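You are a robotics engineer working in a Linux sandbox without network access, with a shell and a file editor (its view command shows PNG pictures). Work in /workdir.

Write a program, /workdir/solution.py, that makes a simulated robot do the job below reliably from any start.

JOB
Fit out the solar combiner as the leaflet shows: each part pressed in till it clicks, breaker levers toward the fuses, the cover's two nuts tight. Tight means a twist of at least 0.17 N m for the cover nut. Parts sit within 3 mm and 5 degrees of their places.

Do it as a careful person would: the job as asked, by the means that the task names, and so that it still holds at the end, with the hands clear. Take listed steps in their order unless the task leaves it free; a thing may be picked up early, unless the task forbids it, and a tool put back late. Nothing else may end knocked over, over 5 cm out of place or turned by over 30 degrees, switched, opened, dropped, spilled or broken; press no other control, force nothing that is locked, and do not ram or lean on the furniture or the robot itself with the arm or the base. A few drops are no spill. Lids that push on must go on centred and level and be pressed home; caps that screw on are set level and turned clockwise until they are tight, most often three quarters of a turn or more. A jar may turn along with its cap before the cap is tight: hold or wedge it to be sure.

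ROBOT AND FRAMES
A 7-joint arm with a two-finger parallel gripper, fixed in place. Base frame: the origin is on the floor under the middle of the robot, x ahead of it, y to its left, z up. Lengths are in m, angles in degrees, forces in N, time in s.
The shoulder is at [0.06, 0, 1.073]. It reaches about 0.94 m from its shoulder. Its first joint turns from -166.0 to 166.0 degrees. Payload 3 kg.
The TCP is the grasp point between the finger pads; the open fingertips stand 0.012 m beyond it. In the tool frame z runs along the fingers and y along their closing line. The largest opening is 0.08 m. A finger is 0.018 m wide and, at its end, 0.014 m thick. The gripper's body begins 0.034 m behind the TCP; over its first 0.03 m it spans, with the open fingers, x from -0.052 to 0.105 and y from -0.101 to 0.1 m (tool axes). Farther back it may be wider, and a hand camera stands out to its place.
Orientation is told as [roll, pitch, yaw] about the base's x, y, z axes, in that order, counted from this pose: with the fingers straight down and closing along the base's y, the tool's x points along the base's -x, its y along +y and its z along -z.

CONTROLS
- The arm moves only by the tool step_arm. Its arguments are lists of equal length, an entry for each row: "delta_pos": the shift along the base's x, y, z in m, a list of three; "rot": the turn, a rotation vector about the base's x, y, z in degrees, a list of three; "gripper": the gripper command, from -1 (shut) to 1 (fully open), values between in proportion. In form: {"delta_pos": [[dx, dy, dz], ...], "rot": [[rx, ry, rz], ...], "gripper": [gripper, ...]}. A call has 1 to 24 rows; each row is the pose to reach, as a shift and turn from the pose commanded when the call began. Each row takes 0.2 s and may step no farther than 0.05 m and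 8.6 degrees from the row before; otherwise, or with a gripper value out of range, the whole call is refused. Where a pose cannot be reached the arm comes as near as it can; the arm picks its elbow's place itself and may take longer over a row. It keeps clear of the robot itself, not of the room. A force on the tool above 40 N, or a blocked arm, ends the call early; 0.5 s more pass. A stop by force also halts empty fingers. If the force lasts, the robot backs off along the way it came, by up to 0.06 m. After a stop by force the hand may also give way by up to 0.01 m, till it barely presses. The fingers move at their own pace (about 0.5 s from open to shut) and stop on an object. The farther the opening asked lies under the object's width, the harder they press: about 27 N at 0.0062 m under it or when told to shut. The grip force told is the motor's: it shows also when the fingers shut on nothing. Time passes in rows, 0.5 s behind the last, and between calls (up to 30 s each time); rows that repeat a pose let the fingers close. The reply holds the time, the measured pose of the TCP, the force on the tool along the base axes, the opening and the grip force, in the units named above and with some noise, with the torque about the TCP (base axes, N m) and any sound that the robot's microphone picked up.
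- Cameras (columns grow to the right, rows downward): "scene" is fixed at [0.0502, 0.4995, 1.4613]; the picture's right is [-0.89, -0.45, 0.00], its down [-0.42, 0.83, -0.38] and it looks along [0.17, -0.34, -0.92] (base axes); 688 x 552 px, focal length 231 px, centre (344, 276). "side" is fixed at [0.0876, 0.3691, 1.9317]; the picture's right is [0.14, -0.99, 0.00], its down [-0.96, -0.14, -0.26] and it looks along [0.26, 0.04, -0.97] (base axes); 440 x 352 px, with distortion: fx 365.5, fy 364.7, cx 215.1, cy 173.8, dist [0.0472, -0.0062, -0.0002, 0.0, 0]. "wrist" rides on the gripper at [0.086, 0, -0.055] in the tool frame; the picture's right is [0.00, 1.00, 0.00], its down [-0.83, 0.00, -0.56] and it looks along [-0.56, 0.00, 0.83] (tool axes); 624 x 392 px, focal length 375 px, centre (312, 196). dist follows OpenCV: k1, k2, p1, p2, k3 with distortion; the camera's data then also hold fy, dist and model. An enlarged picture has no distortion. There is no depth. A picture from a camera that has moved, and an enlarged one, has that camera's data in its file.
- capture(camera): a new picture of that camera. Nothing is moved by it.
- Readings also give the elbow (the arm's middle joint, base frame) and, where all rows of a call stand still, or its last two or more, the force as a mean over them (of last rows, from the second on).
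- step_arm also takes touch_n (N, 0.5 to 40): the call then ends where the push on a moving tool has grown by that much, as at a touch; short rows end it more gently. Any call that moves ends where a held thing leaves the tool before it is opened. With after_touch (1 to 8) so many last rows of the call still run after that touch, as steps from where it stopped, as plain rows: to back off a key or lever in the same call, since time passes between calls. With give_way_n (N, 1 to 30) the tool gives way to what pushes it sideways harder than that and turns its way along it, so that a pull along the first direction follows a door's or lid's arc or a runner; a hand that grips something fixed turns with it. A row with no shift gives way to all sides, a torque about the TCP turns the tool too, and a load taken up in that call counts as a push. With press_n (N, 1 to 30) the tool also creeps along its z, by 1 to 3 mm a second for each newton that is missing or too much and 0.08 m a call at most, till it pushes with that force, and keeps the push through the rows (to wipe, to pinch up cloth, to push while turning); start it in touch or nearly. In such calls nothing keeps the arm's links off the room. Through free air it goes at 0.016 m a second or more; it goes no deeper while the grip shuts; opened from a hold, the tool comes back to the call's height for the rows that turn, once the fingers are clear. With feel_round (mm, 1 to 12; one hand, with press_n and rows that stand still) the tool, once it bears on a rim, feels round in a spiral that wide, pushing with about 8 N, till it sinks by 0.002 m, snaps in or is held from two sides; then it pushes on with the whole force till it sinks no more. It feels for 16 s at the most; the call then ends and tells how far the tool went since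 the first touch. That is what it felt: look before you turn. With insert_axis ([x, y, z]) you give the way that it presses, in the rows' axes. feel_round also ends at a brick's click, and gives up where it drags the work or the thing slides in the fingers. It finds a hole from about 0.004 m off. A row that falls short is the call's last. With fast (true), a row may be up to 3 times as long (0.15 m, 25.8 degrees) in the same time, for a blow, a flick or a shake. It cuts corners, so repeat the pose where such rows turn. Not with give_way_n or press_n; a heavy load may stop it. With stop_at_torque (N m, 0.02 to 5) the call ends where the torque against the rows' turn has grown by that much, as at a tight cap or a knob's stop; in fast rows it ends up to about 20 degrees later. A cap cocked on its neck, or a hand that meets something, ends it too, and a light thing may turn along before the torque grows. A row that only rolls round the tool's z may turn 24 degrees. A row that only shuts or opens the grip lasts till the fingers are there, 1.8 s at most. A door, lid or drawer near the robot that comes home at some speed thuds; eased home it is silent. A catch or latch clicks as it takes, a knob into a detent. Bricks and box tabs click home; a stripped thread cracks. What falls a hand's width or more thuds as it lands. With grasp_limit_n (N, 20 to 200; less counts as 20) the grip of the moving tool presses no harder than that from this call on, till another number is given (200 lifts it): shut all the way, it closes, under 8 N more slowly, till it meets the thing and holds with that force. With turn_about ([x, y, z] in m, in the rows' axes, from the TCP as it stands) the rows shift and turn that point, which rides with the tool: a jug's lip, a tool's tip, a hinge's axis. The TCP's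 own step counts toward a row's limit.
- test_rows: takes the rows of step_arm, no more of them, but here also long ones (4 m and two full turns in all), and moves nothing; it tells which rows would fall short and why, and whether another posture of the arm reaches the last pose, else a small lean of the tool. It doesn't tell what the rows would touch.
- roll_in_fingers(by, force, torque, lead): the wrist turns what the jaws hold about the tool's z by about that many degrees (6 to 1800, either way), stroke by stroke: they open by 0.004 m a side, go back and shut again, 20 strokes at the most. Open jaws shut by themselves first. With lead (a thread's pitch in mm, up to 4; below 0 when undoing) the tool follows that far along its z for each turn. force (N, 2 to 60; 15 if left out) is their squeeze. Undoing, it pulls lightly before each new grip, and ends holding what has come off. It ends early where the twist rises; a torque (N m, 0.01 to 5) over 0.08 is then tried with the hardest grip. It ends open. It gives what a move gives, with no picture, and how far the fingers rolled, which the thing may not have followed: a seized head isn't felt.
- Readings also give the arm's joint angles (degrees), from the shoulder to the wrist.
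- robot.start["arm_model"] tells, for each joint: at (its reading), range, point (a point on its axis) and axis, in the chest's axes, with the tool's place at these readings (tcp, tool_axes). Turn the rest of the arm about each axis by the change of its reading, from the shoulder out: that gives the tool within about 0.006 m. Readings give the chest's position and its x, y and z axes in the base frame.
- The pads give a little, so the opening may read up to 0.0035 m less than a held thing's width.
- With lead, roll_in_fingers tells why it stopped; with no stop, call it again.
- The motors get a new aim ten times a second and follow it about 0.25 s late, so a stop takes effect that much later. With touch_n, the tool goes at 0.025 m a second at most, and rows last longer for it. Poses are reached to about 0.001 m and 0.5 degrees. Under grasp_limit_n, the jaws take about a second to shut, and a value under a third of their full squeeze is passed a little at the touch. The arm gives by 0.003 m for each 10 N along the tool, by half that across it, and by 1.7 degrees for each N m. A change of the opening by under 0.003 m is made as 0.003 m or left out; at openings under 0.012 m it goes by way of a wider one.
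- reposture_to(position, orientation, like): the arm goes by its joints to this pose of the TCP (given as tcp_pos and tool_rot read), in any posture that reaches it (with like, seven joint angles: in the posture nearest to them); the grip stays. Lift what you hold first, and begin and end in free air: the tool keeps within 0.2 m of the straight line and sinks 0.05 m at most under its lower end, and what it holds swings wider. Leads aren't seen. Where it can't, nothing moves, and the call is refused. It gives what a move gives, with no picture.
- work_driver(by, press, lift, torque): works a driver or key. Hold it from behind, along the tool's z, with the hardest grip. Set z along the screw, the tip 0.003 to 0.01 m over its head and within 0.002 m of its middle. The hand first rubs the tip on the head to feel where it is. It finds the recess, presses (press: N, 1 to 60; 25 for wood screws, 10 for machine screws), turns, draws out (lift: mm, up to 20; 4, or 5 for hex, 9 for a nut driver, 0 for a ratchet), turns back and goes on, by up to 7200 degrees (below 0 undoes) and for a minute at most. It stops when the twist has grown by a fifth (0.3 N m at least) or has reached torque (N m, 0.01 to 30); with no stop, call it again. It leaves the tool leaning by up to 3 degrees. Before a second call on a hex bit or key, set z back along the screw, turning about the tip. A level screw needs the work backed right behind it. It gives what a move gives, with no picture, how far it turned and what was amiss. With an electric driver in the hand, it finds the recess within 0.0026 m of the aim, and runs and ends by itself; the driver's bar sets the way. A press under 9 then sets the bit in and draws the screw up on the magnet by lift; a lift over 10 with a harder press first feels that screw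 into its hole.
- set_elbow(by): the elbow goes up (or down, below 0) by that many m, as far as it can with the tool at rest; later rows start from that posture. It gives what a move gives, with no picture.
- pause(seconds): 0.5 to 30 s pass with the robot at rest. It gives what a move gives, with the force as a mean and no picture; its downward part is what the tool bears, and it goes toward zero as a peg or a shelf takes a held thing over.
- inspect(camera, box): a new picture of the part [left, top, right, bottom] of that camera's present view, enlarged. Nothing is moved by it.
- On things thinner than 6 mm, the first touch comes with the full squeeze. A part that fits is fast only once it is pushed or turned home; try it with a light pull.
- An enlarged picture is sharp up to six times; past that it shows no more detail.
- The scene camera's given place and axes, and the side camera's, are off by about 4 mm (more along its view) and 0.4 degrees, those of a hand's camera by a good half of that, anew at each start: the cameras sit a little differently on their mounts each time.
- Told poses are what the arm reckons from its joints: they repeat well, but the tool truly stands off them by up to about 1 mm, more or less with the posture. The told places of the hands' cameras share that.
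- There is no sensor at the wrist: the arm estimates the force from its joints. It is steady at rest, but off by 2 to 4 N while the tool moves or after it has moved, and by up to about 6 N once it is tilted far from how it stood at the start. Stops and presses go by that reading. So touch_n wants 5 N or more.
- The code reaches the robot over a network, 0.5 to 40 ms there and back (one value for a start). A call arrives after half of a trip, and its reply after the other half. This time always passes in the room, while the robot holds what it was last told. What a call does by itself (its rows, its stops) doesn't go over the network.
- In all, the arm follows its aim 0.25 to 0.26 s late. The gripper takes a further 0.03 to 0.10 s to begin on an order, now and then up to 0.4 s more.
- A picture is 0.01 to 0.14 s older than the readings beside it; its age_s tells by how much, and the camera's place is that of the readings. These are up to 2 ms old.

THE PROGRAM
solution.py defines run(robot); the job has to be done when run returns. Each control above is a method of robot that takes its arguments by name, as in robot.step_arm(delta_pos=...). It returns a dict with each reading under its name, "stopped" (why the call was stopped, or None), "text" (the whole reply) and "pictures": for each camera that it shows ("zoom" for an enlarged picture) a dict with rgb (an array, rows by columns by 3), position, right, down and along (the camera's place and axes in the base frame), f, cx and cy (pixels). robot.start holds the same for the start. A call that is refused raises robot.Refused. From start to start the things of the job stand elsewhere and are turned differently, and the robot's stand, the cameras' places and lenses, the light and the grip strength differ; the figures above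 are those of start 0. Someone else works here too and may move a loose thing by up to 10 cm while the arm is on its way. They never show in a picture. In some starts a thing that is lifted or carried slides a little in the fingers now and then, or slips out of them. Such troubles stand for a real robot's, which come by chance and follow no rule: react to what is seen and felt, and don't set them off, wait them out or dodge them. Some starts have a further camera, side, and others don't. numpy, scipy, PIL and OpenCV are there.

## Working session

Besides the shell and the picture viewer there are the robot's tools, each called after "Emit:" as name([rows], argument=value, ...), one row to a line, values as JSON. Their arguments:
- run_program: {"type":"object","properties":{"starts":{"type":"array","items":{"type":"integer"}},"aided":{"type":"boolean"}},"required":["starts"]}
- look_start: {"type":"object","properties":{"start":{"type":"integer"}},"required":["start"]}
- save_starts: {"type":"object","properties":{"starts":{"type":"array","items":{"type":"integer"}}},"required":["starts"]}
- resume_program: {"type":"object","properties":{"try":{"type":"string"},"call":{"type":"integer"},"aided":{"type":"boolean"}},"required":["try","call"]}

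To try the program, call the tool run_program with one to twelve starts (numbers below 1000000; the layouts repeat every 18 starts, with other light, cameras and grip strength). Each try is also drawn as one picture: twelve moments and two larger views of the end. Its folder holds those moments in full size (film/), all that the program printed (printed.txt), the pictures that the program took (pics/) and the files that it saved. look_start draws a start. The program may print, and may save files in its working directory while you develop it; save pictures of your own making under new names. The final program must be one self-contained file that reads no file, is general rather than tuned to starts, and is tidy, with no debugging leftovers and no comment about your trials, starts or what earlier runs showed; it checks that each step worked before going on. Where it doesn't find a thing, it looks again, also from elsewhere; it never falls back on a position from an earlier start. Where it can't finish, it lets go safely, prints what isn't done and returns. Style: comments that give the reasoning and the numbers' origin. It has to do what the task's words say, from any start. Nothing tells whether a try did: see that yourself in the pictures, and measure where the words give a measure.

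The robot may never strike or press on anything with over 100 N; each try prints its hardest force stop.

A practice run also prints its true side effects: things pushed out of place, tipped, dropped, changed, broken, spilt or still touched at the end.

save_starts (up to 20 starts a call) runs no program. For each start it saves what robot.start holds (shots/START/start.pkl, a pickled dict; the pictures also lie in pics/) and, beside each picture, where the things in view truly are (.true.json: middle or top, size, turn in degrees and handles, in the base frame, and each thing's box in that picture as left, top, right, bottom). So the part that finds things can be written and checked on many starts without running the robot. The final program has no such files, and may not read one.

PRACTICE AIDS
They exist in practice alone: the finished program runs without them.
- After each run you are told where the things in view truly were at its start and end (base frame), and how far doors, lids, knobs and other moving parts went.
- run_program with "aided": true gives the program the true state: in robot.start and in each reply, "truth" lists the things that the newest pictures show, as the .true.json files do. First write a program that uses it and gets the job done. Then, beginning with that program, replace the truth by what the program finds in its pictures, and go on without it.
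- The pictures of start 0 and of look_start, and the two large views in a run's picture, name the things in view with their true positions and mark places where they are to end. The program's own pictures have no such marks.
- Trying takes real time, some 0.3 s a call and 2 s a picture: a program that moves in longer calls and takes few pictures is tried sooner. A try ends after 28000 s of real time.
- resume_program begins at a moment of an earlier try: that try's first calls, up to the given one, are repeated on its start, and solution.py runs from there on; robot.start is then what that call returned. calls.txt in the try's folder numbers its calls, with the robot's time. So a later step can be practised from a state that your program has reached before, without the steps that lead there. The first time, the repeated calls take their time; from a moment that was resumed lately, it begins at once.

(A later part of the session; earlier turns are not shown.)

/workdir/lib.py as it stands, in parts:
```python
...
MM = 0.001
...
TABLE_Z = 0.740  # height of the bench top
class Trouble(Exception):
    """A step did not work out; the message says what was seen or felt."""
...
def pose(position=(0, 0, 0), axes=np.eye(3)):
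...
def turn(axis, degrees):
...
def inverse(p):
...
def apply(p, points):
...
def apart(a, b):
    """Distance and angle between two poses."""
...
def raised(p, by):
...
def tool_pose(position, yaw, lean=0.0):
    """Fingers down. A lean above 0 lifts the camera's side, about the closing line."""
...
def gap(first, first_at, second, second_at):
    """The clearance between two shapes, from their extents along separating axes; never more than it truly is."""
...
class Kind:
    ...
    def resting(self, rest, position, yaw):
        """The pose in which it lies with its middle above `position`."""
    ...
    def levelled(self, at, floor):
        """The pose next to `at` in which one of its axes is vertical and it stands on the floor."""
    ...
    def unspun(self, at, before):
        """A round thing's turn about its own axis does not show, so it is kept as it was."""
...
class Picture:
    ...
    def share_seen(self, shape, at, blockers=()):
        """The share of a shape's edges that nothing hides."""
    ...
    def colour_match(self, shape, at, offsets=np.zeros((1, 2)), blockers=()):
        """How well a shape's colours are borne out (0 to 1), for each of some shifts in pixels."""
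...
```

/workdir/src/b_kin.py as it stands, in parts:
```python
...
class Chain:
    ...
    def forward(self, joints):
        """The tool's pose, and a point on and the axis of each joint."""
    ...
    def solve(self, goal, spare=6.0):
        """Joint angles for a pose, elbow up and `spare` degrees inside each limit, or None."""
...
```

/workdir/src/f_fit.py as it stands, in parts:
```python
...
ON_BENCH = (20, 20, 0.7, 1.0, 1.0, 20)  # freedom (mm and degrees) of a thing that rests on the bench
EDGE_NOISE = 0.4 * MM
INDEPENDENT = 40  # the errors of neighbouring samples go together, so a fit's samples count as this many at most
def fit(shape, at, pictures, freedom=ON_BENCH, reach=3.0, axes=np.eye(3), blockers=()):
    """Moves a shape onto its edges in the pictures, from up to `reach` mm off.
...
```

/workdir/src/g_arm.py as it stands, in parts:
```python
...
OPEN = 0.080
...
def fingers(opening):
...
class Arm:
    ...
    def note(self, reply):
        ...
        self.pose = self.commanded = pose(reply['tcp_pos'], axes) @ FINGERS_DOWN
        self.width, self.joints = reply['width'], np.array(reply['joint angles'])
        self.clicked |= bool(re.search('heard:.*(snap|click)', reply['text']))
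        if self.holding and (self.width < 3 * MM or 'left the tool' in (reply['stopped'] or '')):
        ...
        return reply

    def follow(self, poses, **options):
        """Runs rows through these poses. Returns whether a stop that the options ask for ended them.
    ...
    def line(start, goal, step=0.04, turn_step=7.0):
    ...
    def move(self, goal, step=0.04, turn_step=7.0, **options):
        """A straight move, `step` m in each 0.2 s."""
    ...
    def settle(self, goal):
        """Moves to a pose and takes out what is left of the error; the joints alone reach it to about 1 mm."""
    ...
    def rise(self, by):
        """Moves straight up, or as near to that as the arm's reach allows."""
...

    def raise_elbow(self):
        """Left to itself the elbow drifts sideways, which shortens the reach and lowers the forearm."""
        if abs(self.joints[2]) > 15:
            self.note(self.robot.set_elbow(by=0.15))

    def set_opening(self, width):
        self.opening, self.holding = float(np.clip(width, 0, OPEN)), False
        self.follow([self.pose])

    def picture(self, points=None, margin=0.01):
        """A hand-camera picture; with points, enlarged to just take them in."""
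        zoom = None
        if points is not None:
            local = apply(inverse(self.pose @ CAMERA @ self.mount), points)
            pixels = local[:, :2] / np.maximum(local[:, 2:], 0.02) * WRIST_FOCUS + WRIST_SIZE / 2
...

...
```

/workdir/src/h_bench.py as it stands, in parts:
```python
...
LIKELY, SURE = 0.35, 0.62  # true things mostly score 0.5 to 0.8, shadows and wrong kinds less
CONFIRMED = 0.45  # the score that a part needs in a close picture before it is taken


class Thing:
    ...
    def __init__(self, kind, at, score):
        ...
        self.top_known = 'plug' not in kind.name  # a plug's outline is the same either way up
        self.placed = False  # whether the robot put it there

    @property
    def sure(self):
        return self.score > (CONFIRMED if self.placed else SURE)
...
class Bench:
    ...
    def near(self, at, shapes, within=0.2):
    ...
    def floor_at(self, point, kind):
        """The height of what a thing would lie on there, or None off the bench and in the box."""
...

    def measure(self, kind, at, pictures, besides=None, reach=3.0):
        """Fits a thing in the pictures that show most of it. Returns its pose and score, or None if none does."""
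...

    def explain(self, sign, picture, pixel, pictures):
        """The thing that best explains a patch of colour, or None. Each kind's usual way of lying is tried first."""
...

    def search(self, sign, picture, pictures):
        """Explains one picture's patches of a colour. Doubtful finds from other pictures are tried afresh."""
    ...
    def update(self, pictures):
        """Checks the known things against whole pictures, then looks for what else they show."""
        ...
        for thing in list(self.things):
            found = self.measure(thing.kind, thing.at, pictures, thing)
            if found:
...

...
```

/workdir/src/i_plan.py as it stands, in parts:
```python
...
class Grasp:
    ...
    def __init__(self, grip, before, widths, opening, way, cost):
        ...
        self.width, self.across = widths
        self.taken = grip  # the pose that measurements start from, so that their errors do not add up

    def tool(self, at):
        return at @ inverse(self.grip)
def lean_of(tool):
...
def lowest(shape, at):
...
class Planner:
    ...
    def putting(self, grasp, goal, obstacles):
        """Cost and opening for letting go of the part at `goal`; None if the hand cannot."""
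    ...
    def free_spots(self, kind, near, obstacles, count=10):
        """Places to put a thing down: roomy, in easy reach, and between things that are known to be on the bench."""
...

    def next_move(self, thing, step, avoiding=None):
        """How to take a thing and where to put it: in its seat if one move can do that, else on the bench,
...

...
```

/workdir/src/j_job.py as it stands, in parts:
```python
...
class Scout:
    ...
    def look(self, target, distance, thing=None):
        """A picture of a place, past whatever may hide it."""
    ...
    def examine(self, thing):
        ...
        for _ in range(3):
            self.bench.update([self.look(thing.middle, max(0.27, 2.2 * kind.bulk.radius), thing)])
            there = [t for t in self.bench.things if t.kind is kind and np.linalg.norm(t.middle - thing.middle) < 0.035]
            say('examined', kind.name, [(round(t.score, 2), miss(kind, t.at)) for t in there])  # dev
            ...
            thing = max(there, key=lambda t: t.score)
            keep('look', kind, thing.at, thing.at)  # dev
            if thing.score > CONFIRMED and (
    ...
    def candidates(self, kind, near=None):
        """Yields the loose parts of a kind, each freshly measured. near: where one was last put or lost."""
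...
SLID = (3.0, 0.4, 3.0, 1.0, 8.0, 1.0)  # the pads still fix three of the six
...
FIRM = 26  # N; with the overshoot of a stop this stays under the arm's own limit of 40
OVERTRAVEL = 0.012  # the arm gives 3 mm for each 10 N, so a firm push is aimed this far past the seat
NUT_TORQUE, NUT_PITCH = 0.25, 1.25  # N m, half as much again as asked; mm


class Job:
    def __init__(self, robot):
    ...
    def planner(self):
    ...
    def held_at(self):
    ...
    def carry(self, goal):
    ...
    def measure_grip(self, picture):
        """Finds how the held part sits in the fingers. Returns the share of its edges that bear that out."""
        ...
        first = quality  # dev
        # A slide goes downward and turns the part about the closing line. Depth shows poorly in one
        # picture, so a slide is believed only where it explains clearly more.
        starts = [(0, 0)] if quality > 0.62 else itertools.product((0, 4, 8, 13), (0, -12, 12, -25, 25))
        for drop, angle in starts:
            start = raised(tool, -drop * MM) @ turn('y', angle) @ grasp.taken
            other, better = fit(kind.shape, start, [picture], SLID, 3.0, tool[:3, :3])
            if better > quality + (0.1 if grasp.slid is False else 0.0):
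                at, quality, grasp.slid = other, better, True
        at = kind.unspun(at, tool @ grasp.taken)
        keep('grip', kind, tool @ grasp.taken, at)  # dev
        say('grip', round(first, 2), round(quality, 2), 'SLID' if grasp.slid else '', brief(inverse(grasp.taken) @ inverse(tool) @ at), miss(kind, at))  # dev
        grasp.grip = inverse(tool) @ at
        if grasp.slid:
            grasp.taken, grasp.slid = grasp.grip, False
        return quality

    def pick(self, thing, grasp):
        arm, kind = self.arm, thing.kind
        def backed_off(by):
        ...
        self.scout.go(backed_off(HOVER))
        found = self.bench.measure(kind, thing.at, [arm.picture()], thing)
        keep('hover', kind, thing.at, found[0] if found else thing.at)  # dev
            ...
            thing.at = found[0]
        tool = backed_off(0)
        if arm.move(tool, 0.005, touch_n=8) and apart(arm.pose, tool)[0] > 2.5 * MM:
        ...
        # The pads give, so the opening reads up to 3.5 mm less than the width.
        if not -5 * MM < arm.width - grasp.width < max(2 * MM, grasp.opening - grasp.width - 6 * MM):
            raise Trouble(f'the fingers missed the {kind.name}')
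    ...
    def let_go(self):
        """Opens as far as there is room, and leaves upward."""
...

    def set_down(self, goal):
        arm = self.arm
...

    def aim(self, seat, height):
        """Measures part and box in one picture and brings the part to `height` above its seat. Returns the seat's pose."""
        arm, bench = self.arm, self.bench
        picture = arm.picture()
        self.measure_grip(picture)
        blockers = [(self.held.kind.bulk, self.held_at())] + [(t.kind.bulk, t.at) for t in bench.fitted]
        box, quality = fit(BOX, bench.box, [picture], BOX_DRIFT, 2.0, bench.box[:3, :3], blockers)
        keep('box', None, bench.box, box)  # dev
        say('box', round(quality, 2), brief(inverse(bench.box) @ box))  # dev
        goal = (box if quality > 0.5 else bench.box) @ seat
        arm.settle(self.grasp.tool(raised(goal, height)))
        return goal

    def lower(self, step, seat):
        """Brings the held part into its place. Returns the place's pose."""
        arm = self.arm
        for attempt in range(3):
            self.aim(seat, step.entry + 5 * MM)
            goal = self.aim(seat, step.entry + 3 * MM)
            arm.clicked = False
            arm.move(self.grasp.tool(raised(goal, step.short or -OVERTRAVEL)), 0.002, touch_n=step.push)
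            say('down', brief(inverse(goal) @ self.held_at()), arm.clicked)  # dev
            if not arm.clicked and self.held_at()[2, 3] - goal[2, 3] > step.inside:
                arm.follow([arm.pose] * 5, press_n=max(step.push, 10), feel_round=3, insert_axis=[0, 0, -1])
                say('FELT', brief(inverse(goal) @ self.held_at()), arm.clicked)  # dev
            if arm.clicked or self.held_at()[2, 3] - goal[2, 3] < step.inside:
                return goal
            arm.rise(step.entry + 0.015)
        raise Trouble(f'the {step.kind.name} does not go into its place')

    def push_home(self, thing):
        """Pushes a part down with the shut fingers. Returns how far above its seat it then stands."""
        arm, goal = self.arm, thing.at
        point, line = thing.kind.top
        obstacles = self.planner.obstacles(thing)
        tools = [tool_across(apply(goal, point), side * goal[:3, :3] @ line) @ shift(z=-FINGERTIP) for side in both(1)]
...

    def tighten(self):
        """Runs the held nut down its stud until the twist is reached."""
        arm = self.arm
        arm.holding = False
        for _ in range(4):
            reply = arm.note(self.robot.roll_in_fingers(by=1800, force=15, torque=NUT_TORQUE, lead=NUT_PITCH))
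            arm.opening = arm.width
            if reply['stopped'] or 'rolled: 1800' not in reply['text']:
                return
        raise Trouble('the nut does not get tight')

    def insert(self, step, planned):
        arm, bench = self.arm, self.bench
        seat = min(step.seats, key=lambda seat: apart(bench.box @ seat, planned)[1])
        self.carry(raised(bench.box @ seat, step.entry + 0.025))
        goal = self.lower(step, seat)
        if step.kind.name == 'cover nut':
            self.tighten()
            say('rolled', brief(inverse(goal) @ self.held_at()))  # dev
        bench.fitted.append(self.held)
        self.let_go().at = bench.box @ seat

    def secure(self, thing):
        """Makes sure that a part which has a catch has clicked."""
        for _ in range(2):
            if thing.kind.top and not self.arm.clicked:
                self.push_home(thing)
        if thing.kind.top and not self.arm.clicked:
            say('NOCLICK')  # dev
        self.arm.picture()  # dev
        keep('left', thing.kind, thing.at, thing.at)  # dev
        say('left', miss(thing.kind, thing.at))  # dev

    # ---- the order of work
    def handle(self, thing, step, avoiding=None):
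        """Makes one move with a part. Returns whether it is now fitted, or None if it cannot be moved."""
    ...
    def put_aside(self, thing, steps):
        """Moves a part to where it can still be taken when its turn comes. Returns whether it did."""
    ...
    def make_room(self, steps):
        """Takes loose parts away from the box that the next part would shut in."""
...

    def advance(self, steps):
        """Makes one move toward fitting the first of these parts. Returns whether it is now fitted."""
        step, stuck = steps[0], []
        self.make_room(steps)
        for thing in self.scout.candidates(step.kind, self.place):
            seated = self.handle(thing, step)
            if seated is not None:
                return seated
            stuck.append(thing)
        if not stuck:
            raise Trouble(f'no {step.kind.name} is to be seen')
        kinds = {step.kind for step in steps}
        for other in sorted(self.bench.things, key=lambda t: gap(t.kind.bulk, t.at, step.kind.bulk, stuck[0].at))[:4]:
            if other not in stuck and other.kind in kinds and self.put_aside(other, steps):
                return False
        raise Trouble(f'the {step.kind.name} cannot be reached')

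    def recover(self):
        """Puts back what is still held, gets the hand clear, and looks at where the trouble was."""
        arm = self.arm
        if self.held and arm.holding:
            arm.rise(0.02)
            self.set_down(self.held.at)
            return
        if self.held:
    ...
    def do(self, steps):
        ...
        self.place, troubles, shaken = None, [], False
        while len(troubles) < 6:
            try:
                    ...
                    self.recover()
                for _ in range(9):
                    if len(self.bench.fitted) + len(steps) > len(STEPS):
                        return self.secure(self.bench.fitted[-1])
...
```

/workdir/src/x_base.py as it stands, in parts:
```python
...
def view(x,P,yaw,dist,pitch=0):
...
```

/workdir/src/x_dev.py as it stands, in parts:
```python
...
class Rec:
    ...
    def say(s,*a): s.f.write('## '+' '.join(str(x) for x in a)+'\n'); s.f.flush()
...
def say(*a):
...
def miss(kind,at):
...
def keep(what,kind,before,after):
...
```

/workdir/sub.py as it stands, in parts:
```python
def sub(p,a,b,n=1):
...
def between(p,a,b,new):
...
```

```bash
cd /workdir
cat > ed1.py <<'E'
from sub import *
# ---- arm
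sub('g_arm.py',"""        self.width, self.joints = reply['width'], np.array(reply['joint angles'])
""","""        self.width, self.joints = reply['width'], np.array(reply['joint angles'])
""")
between('g_arm.py','    def raise_elbow','    def picture','''    def raise_elbow(self):
        """Left to itself the elbow drifts sideways, which shortens the reach and lowers the forearm."""
        _, points, _ = self.chain.forward(self.joints)
        elbow, wrist = points[[3, 5], :2] - self.chain.shoulder[:2]
        if abs(np.linalg.det([elbow, wrist])) > 0.09 * np.linalg.norm(wrist):
            self.note(self.robot.set_elbow(by=0.15))

    def set_opening(self, width):
        if apart(self.pose, self.commanded)[0] > 2 * MM:  # ease off first, or the freed hand would spring forward
            self.follow([self.pose] * 2)
        self.opening, self.holding = float(np.clip(width, 0, OPEN)), False
        self.follow([self.pose])

''')
# ---- bench
sub('h_bench.py',"""        self.placed = False  # whether the robot put it there
""","""        self.placed = False  # whether the robot put it there
        self.propped = False  # whether it was found to lie on something other than the bench or the board
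        self.view = None  # the last close picture of it
""")
between('h_bench.py','    def measure','    def explain','''    def measure(self, kind, at, pictures, besides=None, reach=3.0, freedom=ON_BENCH, least=0.55):
        """Fits a thing in the pictures that show most of it. Returns its pose and score, or None if none shows `least`."""
        blockers = self.near(at, self.blockers(besides))
        shares = [p.share_seen(kind.shape, at, blockers) for p in pictures]
        if max(shares) < (WHOLE if kind.name == 'fuse board' else least):  # its ribs look like its ends
            return None
        pictures = [p for p, share in zip(pictures, shares) if share >= min(least, 0.55)]
        found, quality = fit(kind.shape, at, pictures, freedom, reach, blockers=blockers)
        at = kind.unspun(found, at)
        colour = max(float(p.colour_match(kind.shape, at, blockers=blockers)[0]) for p in pictures)
        # Print and glare take up some of every colour. A part of an outline is easier to match than the whole.
        return at, quality * min(1.0, colour / 0.65) * min(1.0, max(shares) + 1 - WHOLE)

    def remeasure(self, thing, pictures, least=0.55):
        kind = thing.kind
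        at = thing.at if thing.propped else kind.levelled(thing.at, self.floor_at(thing.middle, kind) or TABLE_Z)
        return self.measure(kind, at, pictures, thing, least=least)

    def is_propped(self, thing, picture):
        """Checks from two sides that a thing lies as high and as level as was thought. If not, corrects its pose."""
        pictures, sight = [thing.view, picture], thing.view.eye - thing.middle
        usual = self.remeasure(thing, pictures)
        if usual is None or usual[1] > 0.7:
            return False
        finds = (self.measure(thing.kind, pose(sight / sight[2] * up * MM) @ thing.at, pictures, thing, 3.0, TUMBLED)
                 for up in (-8, 0, 8, 16))
        at, score = max(filter(None, finds), key=lambda found: found[1], default=usual)
        off = np.abs(apply(at - usual[0], thing.kind.shape.corners)[:, 2]).max()
        say('two views', round(usual[1], 2), round(score, 2), round(off / MM, 1))  # dev
        if score < max(CONFIRMED, usual[1] + 0.1) or off < 3 * MM:
            return False
        thing.at, thing.score, thing.propped = at, score, True
        return True

''')
sub('h_bench.py',"found = self.measure(thing.kind, thing.at, pictures, thing)","found = self.remeasure(thing, pictures, WHOLE)")
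sub('h_bench.py',"""before it is taken
""","""before it is taken
WHOLE = 0.85  # the share of its edges from which on a thing counts as fully in view
""")
sub('f_fit.py',"EDGE_NOISE =","TUMBLED = (20, 20, 20, 15, 15, 15)  # that of one which may lie on anything\nEDGE_NOISE =")
# ---- planner
sub('i_plan.py',"""        self.taken = grip  # the pose that measurements start from, so that their errors do not add up
""","""        self.taken = grip  # the pose that measurements start from, so that their errors do not add up
        self.slid = False
""")
sub('i_plan.py',"    def next_move(",'''    def lay_down(self, kind, grasp, wish):
        """Where a held part can be put on the bench, as level as may be, and best the same way up as `wish`."""
        obstacles = self.obstacles()
        spots = self.free_spots(kind, wish[:3, 3], obstacles, 4)

        def cost(lean):
            at = tool_pose((0, 0, 0), 0, lean) @ grasp.grip
            level = kind.levelled(at, 0)
            return apart(at, level)[1] / 4 + 3 * (level[2, :3] @ wish[2, :3] < 0.7)

        for lean, spot in itertools.product(sorted(range(-45, 71, 3), key=cost), spots):
            options = []
            for yaw in range(0, 360, 30):
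                goal = kind.resting(pose(axes=(tool_pose(spot, yaw, lean) @ grasp.grip)[:3, :3]), spot, 0)
                goal = raised(goal, max(0.0, MM - lowest(fingers(grasp.width), grasp.tool(goal))))
                rated = self.putting(grasp, goal, self.bench.near(goal, obstacles, 0.45))
                options += [(rated[0], goal)] if rated else []
            if options:
                return min(options, key=lambda option: option[0])[1]
        raise Trouble(f'there is no room to put the {kind.name} down')

    def next_move(''')
# ---- scout
sub('j_job.py',"""            self.bench.update([self.look(thing.middle, max(0.27, 2.2 * kind.bulk.radius), thing)])
""","""            picture = self.look(thing.middle, max(0.27, 2.2 * kind.bulk.radius), thing)
            self.bench.update([picture])
""")
sub('j_job.py',"""            keep('look',""","""            thing.view = picture
            keep('look',""")
# ---- job
between('j_job.py','NUT_TORQUE, NUT_PITCH','class Job','''NUT_TORQUE = 0.25  # N m, half as much again as is asked
NUT_PITCH = 1.0  # mm, as on any 6 mm stud
NUT_WRIST = -120  # the last joint's angle from which it has room for strokes of half a turn


''')
between('j_job.py','        # A slide goes downward','        keep(','''        # A slide goes downward and turns the part about the closing line. Depth shows poorly in one
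        # picture, so a slide is believed only where it explains clearly more.
        starts = [(0, 0)] if quality > 0.62 else itertools.product((0, 4, 8, 13), (0, -12, 12, -25, 25))
        moved, better = max((fit(kind.shape, raised(tool, -drop * MM) @ turn('y', angle) @ grasp.taken, [picture],
                                 SLID, 3.0, tool[:3, :3]) for drop, angle in starts), key=lambda found: found[1])
        slid = better > quality + 0.1
        at = kind.unspun(moved if slid else at, tool @ grasp.taken)
''')
between('j_job.py',"        say('grip'",'    def pick','''        say('grip', round(first, 2), round(better, 2), 'SLID' if slid else '', brief(inverse(grasp.taken) @ inverse(tool) @ at), miss(kind, at))  # dev
        grasp.grip = inverse(tool) @ at
        if slid:
            grasp.taken, grasp.slid = grasp.grip, True
        return better if slid else quality

''')
between('j_job.py',"        found = self.bench.measure(kind, thing.at, [arm","        tool = backed_off(0)",'''        picture = arm.picture()
        found = self.bench.remeasure(thing, [picture])
        keep('hover', kind, thing.at, found[0] if found else thing.at)  # dev
        say('hover', found and (round(found[1], 2), brief(inverse(thing.at) @ found[0]), miss(kind, found[0])))  # dev
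        if found and thing.view and self.bench.is_propped(thing, picture):
            raise Trouble(f'the {kind.name} lies on something')
        if found and found[1] < 0.3:
            self.bench.things.remove(thing)
            raise Trouble(f'the {kind.name} is not where it was')
        if found:
            thing.at = found[0]
''')
sub('j_job.py',"if not -5 * MM < arm.width - grasp.width < max(2 * MM, grasp.opening - grasp.width - 6 * MM):","if not grasp.width - 5 * MM < arm.width < grasp.across + 2 * MM:")
sub('j_job.py',"        grasp.taken, grasp.slid = grasp.grip, False\n        lifted","        lifted")
between('j_job.py','    def set_down','    def aim','''    def set_down(self, goal, planned=True):
        """Puts the held part on the bench; at `goal` if the hand can still do that."""
        arm, kind, grasp = self.arm, self.held.kind, self.grasp
        for _ in range(3):
            if not planned or grasp.slid and not self.planner.putting(grasp, goal, self.planner.obstacles()):
                goal = self.planner.lay_down(kind, grasp, goal)
                say('LAYDOWN', round(lean_of(grasp.tool(goal))), brief(goal))  # dev
            planned, grasp.slid = True, False
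            self.carry(raised(goal, 0.02))
            self.measure_grip(arm.picture())
            if not grasp.slid:
                break
        arm.move(grasp.tool(raised(goal, 8 * MM)), 0.01)
        arm.move(grasp.tool(raised(goal, -5 * MM)), 0.002, touch_n=6)
        thing = self.let_go()
        thing.at, thing.placed, thing.propped, thing.view = kind.levelled(goal, TABLE_Z), True, False, None
        self.bench.things.append(thing)
        self.place = thing.middle

    def check_slide(self, step, seat):
        """A part that has slid may no longer go in from this grasp."""
        goal = raised(self.bench.box @ seat, step.short)
        if self.grasp.slid and (abs(lean_of(self.grasp.tool(goal))) > step.lean + 2
                                or not self.planner.putting(self.grasp, goal, self.planner.obstacles())):
            raise Trouble(f'the {step.kind.name} has slid too far in the fingers')

''')
sub('j_job.py',"def aim(self, seat, height):","def aim(self, step, seat, above):")
sub('j_job.py',"brings the part to `height` above its seat. Returns the seat's pose.","brings the part to just `above` its entry. Returns the seat's pose.")
sub('j_job.py',"""        self.measure_grip(picture)
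        blockers""","""        self.measure_grip(picture)
        self.check_slide(step, seat)
        blockers""")
sub('j_job.py',"arm.settle(self.grasp.tool(raised(goal, height)))","arm.settle(self.grasp.tool(raised(goal, step.entry + above)))")
between('j_job.py','    def lower','    def push_home','''    def lower(self, step, seat):
        """Brings the held part into its place, and has it click there if it can be pushed that far from this grasp."""
        arm, clicks = self.arm, step.kind.top and not step.short
        for last in (False, False, True):
            self.aim(step, seat, 5 * MM)
            goal = self.aim(step, seat, 3 * MM)

            def is_in(lenient):
                return arm.clicked or (lenient or not clicks) and self.held_at()[2, 3] - goal[2, 3] < step.inside

            arm.clicked = False
            arm.move(self.grasp.tool(raised(goal, step.short or -OVERTRAVEL)), 0.002, touch_n=step.push)
            say('down', brief(inverse(goal) @ self.held_at()), arm.clicked)  # dev
            if not is_in(False):  # a small circling finds the opening, and frees a part that is held by friction
                arm.follow([arm.pose] * 5, press_n=FIRM + 4 if clicks else 10, feel_round=2.5, insert_axis=[0, 0, -1])
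                say('FELT', brief(inverse(goal) @ self.held_at()), arm.clicked)  # dev
            if is_in(last or self.held_at()[2, 3] < goal[2, 3] + MM):
                return
            arm.rise(step.entry + 0.015)
        raise Trouble(f'the {step.kind.name} does not go into its place')

''')
between('j_job.py','    def tighten','    def secure','''    def tighten(self):
        """Runs the held nut down its stud until the twist is reached."""
        arm = self.arm
        arm.holding = False
        for _ in range(4):  # a call ends after a minute or three turns, and the stud takes about six
            reply = arm.note(self.robot.roll_in_fingers(by=1080, force=15, torque=NUT_TORQUE, lead=NUT_PITCH))
            arm.opening = arm.width
            twist_told = re.search(r'([\\d.]+) N m', reply['stopped'] or '')
            if twist_told and float(twist_told[1]) > 0.85 * NUT_TORQUE:
                return
        raise Trouble('the nut does not get tight')

    def insert(self, step, planned):
        bench = self.bench

        def wrist_off(seat):
            joints = self.arm.chain.solve(self.grasp.tool(bench.box @ seat))
            return np.inf if joints is None else abs(joints[6] - NUT_WRIST)

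        seat = min(step.seats, key=wrist_off if step.kind.round else lambda seat: apart(bench.box @ seat, planned)[1])
        self.check_slide(step, seat)
        self.carry(raised(bench.box @ seat, step.entry + 0.025))
        self.lower(step, seat)
        if step.kind.round:
            self.tighten()
        bench.fitted.append(self.held)
        thing = self.held
        try:
            self.let_go()
        finally:
            thing.at = bench.box @ seat

''')
between('j_job.py','    def advance','    def recover','''    def advance(self, steps):
        """Fits the first of these parts, or else clears a neighbour out of its way."""
        step, stuck = steps[0], []
        self.make_room(steps)
        for thing in self.scout.candidates(step.kind, self.place):
            for _ in range(5):  # to fetch it, to turn it over in two moves, and to fit it
                seated = self.handle(thing, step)
                if seated:
                    return
                if seated is None:
                    break
            stuck.append(thing)
        if not stuck:
            raise Trouble(f'no {step.kind.name} is to be seen')
        kinds = {step.kind for step in steps}
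        for other in sorted(self.bench.things, key=lambda t: gap(t.kind.bulk, t.at, step.kind.bulk, stuck[0].at))[:4]:
            if other not in stuck and not other.placed and other.kind in kinds and self.put_aside(other, steps):
                return
        raise Trouble(f'the {step.kind.name} cannot be reached')

''')
sub('j_job.py',"            self.set_down(self.held.at)\n","            self.set_down(self.held.at, planned=False)\n")
sub('j_job.py',"while len(troubles) < 6:","while len(troubles) < 8:")
sub('j_job.py',"for _ in range(9):\n                    if len(self.bench.fitted)","for _ in range(5):\n                    if len(self.bench.fitted)")
E
python3 ed1.py && ./build.sh src/x_dev.py src/e4.py && cat t9.py | head -40; grep -n "measure(" t*.py | head
```

```text
# offline planning over all layouts with true poses
from t4 import *
import os
def bench_from_truth(s):
    D=survey(s); box,mount,g=cal[s]
    P=[Picture(p,mount,g,[(fingers(p['width']),toolof(p))]) for p in D['pics']]
    B=Bench(box); B.leaflet=spot_leaflet(P[3:],box)[1]
    T=truth(s)
    F=[t for t in T if 'string' in t['name']]
    for t in T:
        n=NM.get(t['name'],t['name'])
        if n not in KINDS or n=='fuse board': continue
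        K=KINDS[n]; rest=K.rests[0][0]; c=np.array(t['centre']); z=TABLE_Z+(.008 if 'string' in t['name'] else 0)
        if 'plug' in n or 'comb' in n:
            best=max(((B.measure(K,K.resting(rest,(*c[:2],z),t['yaw']+d),P[3:]) or (None,0),d) for d in (0,90,180,270)),key=lambda r:r[0][1])
            at=K.resting(rest,(*c[:2],z),t['yaw']+best[1]+(180*FLIP if 'plug' in n else 0))
        else: at=K.resting(rest,(*c[:2],z),t['yaw'])
        B.things.append(Thing(K,at,.8))
    c=np.mean([t['centre'] for t in F],0)+turn('z',F[0]['yaw'])[:3,0]*.025
    B.things.append(Thing(KINDS['fuse board'],pose((*c[:2],TABLE_Z))@turn('z',F[0]['yaw']),.8))
    return B
FLIP=int(sys.argv[1])
for s in map(int,sys.argv[2:]):
    B=bench_from_truth(s); PL=Planner(Chain(start(s)),B); out=[]; t0=time.time()
    for st in STEPS:
        c=[t for t in B.things if t.kind is st.kind]
        if not c: out.append(st.kind.name+' none'); continue
        th=c[0]; txt=st.kind.name.split()[-1][:4]+':'; t1=time.time()
        for k in range(4):
            mv=PL.next_move(th,st)
            if not mv: txt+='FAIL'; break
            g,goal,last=mv; txt+=f'{"s" if apart(g.grip,g.before)[1]>1 else ""}{round(lean_of(g.tool(th.at)))}>{round(lean_of(g.tool(goal)))},'
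            th.at=goal
            if last: break
        if time.time()-t1>8: txt+=f'({time.time()-t1:.0f}s)'
        if os.environ.get('V'): print(txt,flush=True)
        B.things.remove(th); th.at=B.box@st.seats[0]; B.fitted.append(th)
        if not txt.endswith(':0>0,'): out.append(txt)
    print(s,f'{time.time()-t0:.0f}s',' '.join(out),flush=True)
t8.py:7:    print([round(q.share_seen(K.shape,at),2) for q in P[3:]],B.measure(K,at,P[3:])[1]); lib.DEBUG.clear()
t9.py:15:            best=max(((B.measure(K,K.resting(rest,(*c[:2],z),t['yaw']+d),P[3:]) or (None,0),d) for d in (0,90,180,270)),key=lambda r:r[0][1])
```

```bash
cd /workdir && cat > ts.sh <<'E'
#!/bin/sh
# ts.sh RUN... : only the unusual lines
for r in "$@"; do echo "--- $r $(tail -1 runs/$r/printed.txt | cut -c1-100)"
sh tr.sh $r ${W:-170} | sed "s/'stops so far: [0-9]*,the hardest at [0-9]* N',\?//" | grep -vE "^box|^hover|^grip [0-9. ]+ \[|^examined|^top|^left|^down.*True|touch_n': (6|7|15|26)|heard: snap|^move [a-z ]* -?[01] -?[01] [0-9]* True" | awk '/^=====/{h=$0;next} {if(h){printf "%s: ",substr(h,7);h=""} print}' | grep -vE "^[0-9]+ (red|green) plug [0-9]+: move|^move (red|green) plug|^[0-9 a-z]*:? ?move comb|comb bar [0-9]+: move|PUSHED [-0-9.]* True"
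done
E
```

```text
(no output)
```

Emit:
run_program(starts=[0,4,9], aided=true)

```text
start 0: the program ran to its end; ended at 852 s after 423 calls; force stops 0; side effects: none; picture: runs/015_start0/film.png
truly, at the start (base frame, m): clear cover middle [0.718, 0.274, 0.787], turned -38.0 degrees; blue string fuse middle [0.072, 0.58, 0.755], turned -35.0 degrees; yellow string fuse middle [0.105, 0.557, 0.755], turned -35.0 degrees; yellow string fuse middle [0.171, 0.511, 0.755], turned -35.0 degrees; blue string fuse middle [0.138, 0.534, 0.755], turned -35.0 degrees; fuse guard middle [0.32, 0.74, 0.766], turned -67.0 degrees; red surge plug middle [0.183, 0.636, 0.749], turned 110.0 degrees; circuit breaker middle [0.51, 0.239, 0.777], turned -34.0 degrees; green surge plug middle [0.474, 0.635, 0.749], turned 36.0 degrees; circuit breaker middle [0.561, 0.146, 0.777], turned -44.0 degrees; red surge plug middle [0.037, 0.753, 0.749], turned 72.0 degrees; circuit breaker middle [0.649, 0.09, 0.777], turned -37.0 degrees; comb bar middle [0.539, 0.555, 0.746], turned 95.0 degrees; cover nut middle [0.238, 0.675, 0.752], turned -97.0 degrees; cover nut middle [0.601, 0.498, 0.752], turned -116.0 degrees
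truly, at the end (base frame, m): clear cover middle [0.718, 0.274, 0.787], turned -38.0 degrees; blue string fuse middle [0.072, 0.58, 0.755], turned -35.0 degrees; yellow string fuse middle [0.105, 0.557, 0.755], turned -35.0 degrees; yellow string fuse middle [0.171, 0.511, 0.755], turned -35.0 degrees; blue string fuse middle [0.138, 0.534, 0.755], turned -35.0 degrees; fuse guard middle [0.32, 0.74, 0.766], turned -67.0 degrees; red surge plug middle [0.364, 0.486, 0.779], turned 149.0 degrees; circuit breaker middle [0.51, 0.239, 0.777], turned -34.0 degrees; green surge plug middle [0.425, 0.495, 0.783], turned -45.0 degrees; circuit breaker middle [0.561, 0.146, 0.777], turned -44.0 degrees; red surge plug middle [0.409, 0.51, 0.783], turned -45.0 degrees; circuit breaker middle [0.649, 0.09, 0.777], turned -37.0 degrees; comb bar middle [0.539, 0.555, 0.746], turned 95.0 degrees; cover nut middle [0.238, 0.675, 0.752], turned -97.0 degrees; cover nut middle [0.601, 0.498, 0.752], turned -116.0 degrees
END 2 Trouble('no red plug is to be seen')

start 4: the program ran to its end; ended at 1215 s after 662 calls; force stops 0; side effects: comb nut1 is still touched; picture: runs/015_start4/film.png
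truly, at the start (base frame, m): clear cover middle [0.84, -0.273, 0.787], turned 179.0 degrees; blue string fuse middle [0.59, 0.458, 0.755], turned -91.0 degrees; yellow string fuse middle [0.589, 0.418, 0.755], turned -91.0 degrees; yellow string fuse middle [0.589, 0.338, 0.755], turned -91.0 degrees; blue string fuse middle [0.589, 0.378, 0.755], turned -91.0 degrees; fuse guard middle [0.852, 0.408, 0.766], turned -170.0 degrees; red surge plug middle [0.883, 0.266, 0.749], turned -140.0 degrees; circuit breaker middle [0.603, -0.109, 0.777], turned -74.0 degrees; green surge plug middle [0.62, 0.537, 0.749], turned -173.0 degrees; circuit breaker middle [0.594, -0.185, 0.777], turned -92.0 degrees; red surge plug middle [0.545, 0.058, 0.749], turned -140.0 degrees; circuit breaker middle [0.583, -0.294, 0.777], turned -118.0 degrees; comb bar middle [0.512, 0.22, 0.746], turned 95.0 degrees; cover nut middle [0.525, 0.341, 0.752], turned -7.0 degrees; cover nut middle [0.662, 0.43, 0.752], turned 24.0 degrees
truly, at the end (base frame, m): clear cover middle [0.71, 0.105, 0.814], turned -90.0 degrees; blue string fuse middle [0.659, 0.153, 0.767], turned -90.0 degrees; yellow string fuse middle [0.658, 0.089, 0.767], turned -90.0 degrees; yellow string fuse middle [0.658, 0.121, 0.767], turned 90.0 degrees; blue string fuse middle [0.658, 0.057, 0.767], turned 90.0 degrees; fuse guard middle [0.658, 0.105, 0.772], turned -90.0 degrees; red surge plug middle [0.75, 0.129, 0.783], turned 90.0 degrees; circuit breaker middle [0.75, 0.081, 0.793], turned -90.0 degrees; green surge plug middle [0.75, 0.15, 0.783], turned 90.0 degrees; circuit breaker middle [0.75, 0.06, 0.793], turned -90.0 degrees; red surge plug middle [0.75, 0.172, 0.783], turned 90.0 degrees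; circuit breaker middle [0.75, 0.038, 0.793], turned -90.0 degrees; comb bar middle [0.781, 0.06, 0.813], turned 91.0 degrees; cover nut middle [0.71, 0.208, 0.852], turned 8.0 degrees; cover nut middle [0.713, 0.208, 0.876], turned -105.0 degrees; fuse board middle [0.589, 0.372, 0.749], turned -91.0 degrees
END 13 Trouble('the hand stopped 8 mm and 0 degrees short')

start 9: the program ran to its end; ended at 1135 s after 631 calls; force stops 0; side effects: comb nut0 is still touched; picture: runs/015_start9/film.png
truly, at the start (base frame, m): clear cover middle [0.672, -0.192, 0.787], turned -96.0 degrees; blue string fuse middle [0.532, 0.51, 0.755], turned -93.0 degrees; yellow string fuse middle [0.53, 0.47, 0.755], turned -93.0 degrees; yellow string fuse middle [0.526, 0.39, 0.755], turned -93.0 degrees; blue string fuse middle [0.528, 0.43, 0.755], turned -93.0 degrees; fuse guard middle [0.767, 0.315, 0.766], turned 93.0 degrees; red surge plug middle [0.44, 0.515, 0.749], turned 177.0 degrees; circuit breaker middle [0.454, -0.054, 0.777], turned -121.0 degrees; green surge plug middle [0.62, 0.485, 0.749], turned -108.0 degrees; circuit breaker middle [0.458, -0.119, 0.777], turned -98.0 degrees; red surge plug middle [0.618, 0.298, 0.749], turned -8.0 degrees; circuit breaker middle [0.479, -0.166, 0.777], turned -83.0 degrees; comb bar middle [0.468, 0.104, 0.746], turned 60.0 degrees; cover nut middle [0.449, 0.205, 0.752], turned 40.0 degrees; cover nut middle [0.754, 0.46, 0.752], turned 137.0 degrees; fuse board middle [0.528, 0.424, 0.749], turned -93.0 degrees
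truly, at the end (base frame, m): clear cover middle [0.61, 0.105, 0.814], turned -90.0 degrees; blue string fuse middle [0.558, 0.153, 0.767], turned 90.0 degrees; yellow string fuse middle [0.559, 0.121, 0.767], turned 90.0 degrees; yellow string fuse middle [0.558, 0.089, 0.767], turned 90.0 degrees; blue string fuse middle [0.559, 0.057, 0.767], turned 90.0 degrees; fuse guard middle [0.558, 0.105, 0.772], turned 90.0 degrees; red surge plug middle [0.65, 0.171, 0.783], turned 90.0 degrees; circuit breaker middle [0.65, 0.059, 0.793], turned -90.0 degrees; green surge plug middle [0.65, 0.149, 0.783], turned 90.0 degrees; circuit breaker middle [0.65, 0.081, 0.793], turned -90.0 degrees; red surge plug middle [0.65, 0.128, 0.783], turned 90.0 degrees; circuit breaker middle [0.65, 0.038, 0.793], turned -90.0 degrees; comb bar middle [0.681, 0.06, 0.813], turned -89.0 degrees; cover nut middle [0.611, 0.208, 0.876], turned -77.0 degrees; cover nut middle [0.61, 0.208, 0.852], turned 170.0 degrees; fuse board middle [0.528, 0.424, 0.749], turned -93.0 degrees
END 13 Trouble('the hand stopped 10 mm and 0 degrees short')
```

```bash
cd /workdir; sh ts.sh 015_start0 015_start4 015_start9 | cut -c1-170 | head -90
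```

```text
--- 015_start0 END 2 Trouble('no red plug is to be seen')
[41] t94.4  (12,[144.8,-73.1,28.4])  z0.8552 F[-1.0,-1.7,-1.5] w0.0 g21.1 ['heard: thud','row 11: the held thing left the tool']
TROUBLE the part slipped out of the fingers
LOST at [-67.0,40.0,69.0]
two views 0.69 0.7 0.1
[66] t137.9  (4,[0,0,25.0])  z0.8101 F[-1.5,-2.0,-2.4] w0.0 g20.9 ['row 4: the held thing left the tool']
TROUBLE the part slipped out of the fingers
LOST at [-416.0,-11.0,24.0]
TROUBLE the hand stopped 13 mm and 1 degrees short
TROUBLE the hand stopped 1 mm and 2 degrees short
LAYDOWN -3 [127.8,721.1,740.3][0.3,-1.3,0.2]
two views 0.67 0.67 0.6
TROUBLE the hand stopped 13 mm and 1 degrees short
TROUBLE the hand stopped 0 mm and 2 degrees short
LAYDOWN -3 [127.6,720.8,740.2][1.5,-0.5,-179.7]
two views 0.69 0.69 0.1
TROUBLE the hand stopped 13 mm and 0 degrees short
LAYDOWN -3 [127.8,721.1,740.3][2.1,0.4,-179.7]
two views 0.62 0.62 0.1
down [0.6,0,4.3][0.7,0.3,0.3] False
[152] t286.5  (5,[0,0,0]) {'press_n': 30,'feel_round': 2.5,'insert_axis': [0,0,-1]} z0.805 F[-1.6,-2.2,-1.6] w0.0448 g27.1 ['went: [0.0007,-0.0037,-0.0018]','row 5: SANK'
FELT [-0.9,-0.2,2.6][-2.3,-1.8,-0.2] False
two views 0.65 0.65 0.1
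2 red plug 183: TROUBLE no red plug is to be seen
TROUBLE no red plug is to be seen
TROUBLE no red plug is to be seen
TROUBLE no red plug is to be seen
TROUBLE no red plug is to be seen
TROUBLE no red plug is to be seen
TROUBLE no red plug is to be seen
TROUBLE no red plug is to be seen
END Traceback (most recent call last):
--- 015_start4 END 13 Trouble('the hand stopped 8 mm and 0 degrees short')
two views 0.65 0.65 0.1
grip 0.27 0.43 SLID [-4.1,-0.5,-0.3][-1.1,33.3,0.5] T [-4.4,2.9,9.4] z 0.774 yaw 101.0
LAYDOWN 48 [551.2,243.0,753.9][48.6,85.9,-44.0]
3 breaker 170: two views 0.68 0.68 0.1
two views 0.66 0.67 0.9
grip 0.73 0.86 SLID [0.1,4.7,-4.6][1.3,-0.1,0.2] T [-0.3,5.0,3.6] z 0.771 yaw 95.0
TROUBLE the comb bar is not where it was
two views 0.54 0.55 0.5
down [0,0.4,5.7][0.3,-0.2,0.3] False
7 blue fuse 252: two views 0.66 0.66 1.0
8 yellow fuse 263: two views 0.66 0.68 1.5
down [0.6,-0.5,2.1][0.2,0.2,-0.3] False
FELT [0.6,-0.5,-1.2][-1.3,-0.4,-0.6] True
9 yellow fuse 280: two views 0.65 0.69 2.4
down [0.1,-0.1,2.4][-0.2,-0.2,-0.1] False
FELT [-0.3,0.3,-1.2][1.5,-0.1,0] True
10 blue fuse 293: two views 0.67 0.7 2.3
down [-0.1,0.3,2.6][0.5,0,-0.2] False
FELT [-0.3,-0.3,-1.5][-0.4,0.5,-0.1] True
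11 fuse guard 308: move fuse guard -30 -30 66 False from [-303.0,143.0,26.0]
12 clear cover 331: move clear cover -20 -20 30 True from [380.0,131.0,84.0]
two views 0.55 0.61 4.7
down [-0.1,0,-0.4][0,-0.4,-0.5] False
13 cover nut 344: down [0,0.4,5.2][0.3,0.1,0.3] False
[497] t866.4 roll_in_fingers  {'by': 1080,'force': 15,'torque': 0.25,'lead': 1.0} z0.8633 F[1.4,1.8,0.8] w0.0328 g0.1 ['fingers rolled: 1080.0','strokes: 7']
[498] t935.6 roll_in_fingers  {'by': 1080,'force': 15,'torque': 0.25,'lead': 1.0} z0.8603 F[0.9,0.2,1.5] w0.0328 g0.0 ['fingers rolled: 1080.0','strokes: 7']
[499] t957.0 roll_in_fingers  {'by': 1080,'force': 15,'torque': 0.25,'lead': 1.0} z0.86 F[2.9,1.1,-0.3] w0.0328 g0.0 ['fingers rolled: 87.0','strokes: 3','stopped: the tw
[500] t967.6 roll_in_fingers  {'by': 1080,'force': 15,'torque': 0.25,'lead': 1.0} z0.8601 F[1.1,0.1,2.3] w0.0328 g0.0 ['fingers rolled: 1.0','strokes: 2','stopped: the tw
TROUBLE the nut does not get tight
LOST at [-103.0,-1.0,100.0]
two views 0.56 0.71 0.7
TROUBLE the hand stopped 10 mm and 1 degrees short
LAYDOWN -3 [580.3,-125.1,740.1][-0.6,0.4,30.0]
two views 0.65 0.66 0.5
TROUBLE the hand stopped 9 mm and 0 degrees short
LAYDOWN -3 [580.4,-125.0,740.0][-0.3,-0.1,30.0]
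two views 0.69 0.68 0.5
TROUBLE the hand stopped 9 mm and 0 degrees short
LAYDOWN -3 [580.3,-125.1,740.1][-1.0,0.4,0]
two views 0.65 0.68 0.8
TROUBLE the cover nut is not where it was
two views 0.66 0.67 0.2
TROUBLE the hand stopped 10 mm and 0 degrees short
LAYDOWN -3 [580.3,-125.1,740.1][-0.3,1.2,89.9]
two views 0.39 0.58 8.4
TROUBLE the cover nut lies on something
move cover nut -31 50 22 False from [222.0,-144.0,12.0]
two views 0.54 0.57 1.5
move cover nut 55 -35 22 False from [305.0,-115.0,11.0]
grip 0.51 0.76 SLID [0.3,2.7,-3.3][2.8,-0.6,0] T [-0.7,-0.1,1.7] z 0.773 yaw -142.0
TROUBLE the hand stopped 8 mm and 0 degrees short
END Traceback (most recent call last):
    raise Trouble(f'the hand stopped {distance / MM:.0f} mm and {angle:.0f} degrees short')
<run_path>.Trouble: the hand stopped 8 mm and 0 degrees short
--- 015_start9 END 13 Trouble('the hand stopped 10 mm and 0 degrees short')
two views 0.67 0.67 0
grip 0.83 0.96 SLID [0.9,0.3,1.6][-0.3,-2.1,-0.2] T [0.5,-0.3,-0.4] z 0.792 yaw 120.0
```

```bash
cd /workdir && grep -h "roll_in" runs/015_start[49]/trace.txt | sed "s/{'by.*lead': 1.0}//" | cut -c1-330; sh ts.sh 015_start9 | cut -c1-150 | grep -v "two views" | head -12; sh tr.sh 015_start4 200 | sed -n 1,26p | grep -v touch_n
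```

```text
[497] t866.4 roll_in_fingers   z0.8633 F[1.4, 1.8, 0.8] M[-0.14, 0.11, 0.0] w0.0328 g0.1 ['fingers rolled: 1080.0', 'strokes: 7'] || p[0.7104, 0.2082, 0.8633] r[0.0, 2.8, -30.7] j[18, 38, -1, 94, 3, 50, 46]
[498] t935.6 roll_in_fingers   z0.8603 F[0.9, 0.2, 1.5] M[0.16, -0.04, -0.08] w0.0328 g0.0 ['fingers rolled: 1080.0', 'strokes: 7'] || p[0.7099, 0.2083, 0.8603] r[0.3, 2.7, -31.7] j[19, 39, -2, 94, 5, 49, 46]
[499] t957.0 roll_in_fingers   z0.86 F[2.9, 1.1, -0.3] M[-0.05, 0.26, 0.11] w0.0328 g0.0 ['fingers rolled: 87.0', 'strokes: 3', 'stopped: the twist at the wrist rose to the torque asked for'] || p[0.7103, 0.2078, 0.86] r[1.2, -2.3, 111.6] j[-3, 41, 24, 94, -18, 50, -84]
[500] t967.6 roll_in_fingers   z0.8601 F[1.1, 0.1, 2.3] M[0.13, 0.01, -0.03] w0.0328 g0.0 ['fingers rolled: 1.0', 'strokes: 2', 'stopped: the twist at the wrist rose to the torque asked for'] || p[0.7102, 0.2082, 0.8601] r[1.0, -2.1, 109.6] j[-2, 41, 23, 94, -17, 50, -82]
[485] t833.4 roll_in_fingers   z0.8642 F[-0.4, 2.8, -2.0] M[-0.27, 0.03, 0.1] w0.0328 g0.1 ['fingers rolled: 1080.0', 'strokes: 7'] || p[0.6098, 0.2076, 0.8642] r[0.4, 1.4, -30.2] j[28, 24, -8, 119, 7, 38, 46]
[486] t901.3 roll_in_fingers   z0.8627 F[-1.5, 0.2, 0.5] M[-0.01, -0.28, 0.14] w0.0328 g0.0 ['fingers rolled: 1080.0', 'strokes: 7'] || p[0.6099, 0.2077, 0.8627] r[0.4, 1.4, -31.2] j[30, 25, -10, 119, 9, 38, 45]
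[487] t912.7 roll_in_fingers   z0.8627 F[-0.5, 2.3, -0.5] M[-0.23, -0.07, -0.01] w0.0328 g0.0 ['fingers rolled: 11.0', 'strokes: 2', 'stopped: the twist at the wrist rose to the torque asked for'] || p[0.6099, 0.2078, 0.8627] r[-0.1, 1.4, -52.6] j[34, 25, -14, 119, 11, 38, 65]
[488] t923.5 roll_in_fingers   z0.8628 F[-0.8, 1.5, -0.6] M[-0.08, -0.09, 0.03] w0.0328 g0.2 ['fingers rolled: 1.0', 'strokes: 2', 'stopped: the twist at the wrist rose to the torque asked for'] || p[0.6097, 0.2082, 0.8628] r[-0.1, 1.4, -58.8] j[35, 25, -14, 119, 12, 38, 71]
--- 015_start9 END 13 Trouble('the hand stopped 10 mm and 0 degrees short')
grip 0.83 0.96 SLID [0.9,0.3,1.6][-0.3,-2.1,-0.2] T [0.5,-0.3,-0.4] z 0.792 yaw 120.0
grip 0.78 0.89 SLID [0.6,0.3,0.9][0.1,-2.3,-0.1] T [1.3,-0.1,0.6] z 0.792 yaw 120.0
grip 0.69 0.81 SLID [0.1,0,4.7][-0.1,-2.4,0.3] T [0,2.9,-1.2] z 0.773 yaw 42.0
TROUBLE the comb bar does not sit in the fingers as it should
grip 0.47 0.58 SLID [-0.9,0.2,-0.9][-0.2,3.6,-3.3] T [0.9,1.6,0.7] z 0.771 yaw 60.0
LAYDOWN 0 [502.2,-112.0,747.7][-68.6,-68.3,64.1]
down [0.4,0.1,5.2][-0.4,0,0] False
7 blue fuse 209: move blue fuse -10 -10 51 False from [-405.0,-78.0,15.0]
grip 0.68 0.78 SLID [2.8,0,-1.0][-0.1,-0.5,0.2] T [2.1,1.7,1.2] z 0.767 yaw -53.0
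down [0.3,0.2,0.9][0.2,0,0.2] False
FELT [0.2,0.3,-3.1][-0.7,0.1,0.4] True
===== 0 red plug 37
examined red plug [(0.67,'T [0.7,-1.4,0.1] z 0.749 yaw -140.0')]
top 0.04 [0.29 0.3  0.32]
move red plug -1 0 45 False from [46.0,-164.0,9.0]
hover (0.84,'[-0.8,0.5,-1.1][0.1,0.4,0]','T [0.5,-0.2,-0.4] z 0.749 yaw -140.0')
grip 0.84 0.84  [0.4,0.4,-0.1][0.2,-1.0,-0.3] T [0.4,-1.0,-0.5] z 0.774 yaw 161.0
grip 0.89 0.9  [0,0.6,-0.3][0.3,-0.6,-0.1] T [-0.5,0,-0.3] z 0.768 yaw -161.0
move red plug -20 70 45 False from [-115.0,-145.0,9.0]
hover (0.79,'[-1.0,-0.6,-1.8][-0.1,0.1,0.2]','T [0.2,-0.7,-1.0] z 0.749 yaw 20.0')
grip 0.71 0.7  [0.1,-0.2,0.2][0.3,0.3,0] T [-0.2,-0.8,-0.8] z 0.773 yaw 9.0
grip 0.78 0.78  [1.6,0,0.6][0.2,-0.2,0] T [-0.1,-1.0,-0.5] z 0.787 yaw 140.0
move red plug 0 0 45 True from [-115.0,-145.0,27.0]
hover (0.78,'[-1.3,-0.5,-0.4][-0.1,0,-0.3]','T [-0.5,0.1,0.4] z 0.767 yaw 140.0')
grip 0.79 0.79  [0.8,-0.6,0.3][-0.2,-1.6,0.1] T [0.8,0.7,-0.7] z 0.792 yaw 140.0
grip 0.79 0.79  [0.5,0.2,0][0.2,-1.8,0] T [1.0,0.3,-0.7] z 0.819 yaw 90.0
box 0.91 [-0.5,-0.3,0][0,0,0]
grip 0.79 0.78  [0.9,0,-0.3][0.2,-2.2,-0.1] T [1.3,-0.1,-0.6] z 0.8 yaw 90.0
box 0.9 [-0.6,-0.1,0][0,0,-0.1]
down [0.2,-0.1,-0.2][0.3,-0.2,-0.3] True
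left T [0.2,-0.2,-0.5] z 0.783 yaw 90.0
===== 1 green plug 85
examined green plug [(0.7,'T [0.1,-1.1,0.1] z 0.749 yaw -173.0')]
top 0.16 [0.53 0.54 0.61]
```

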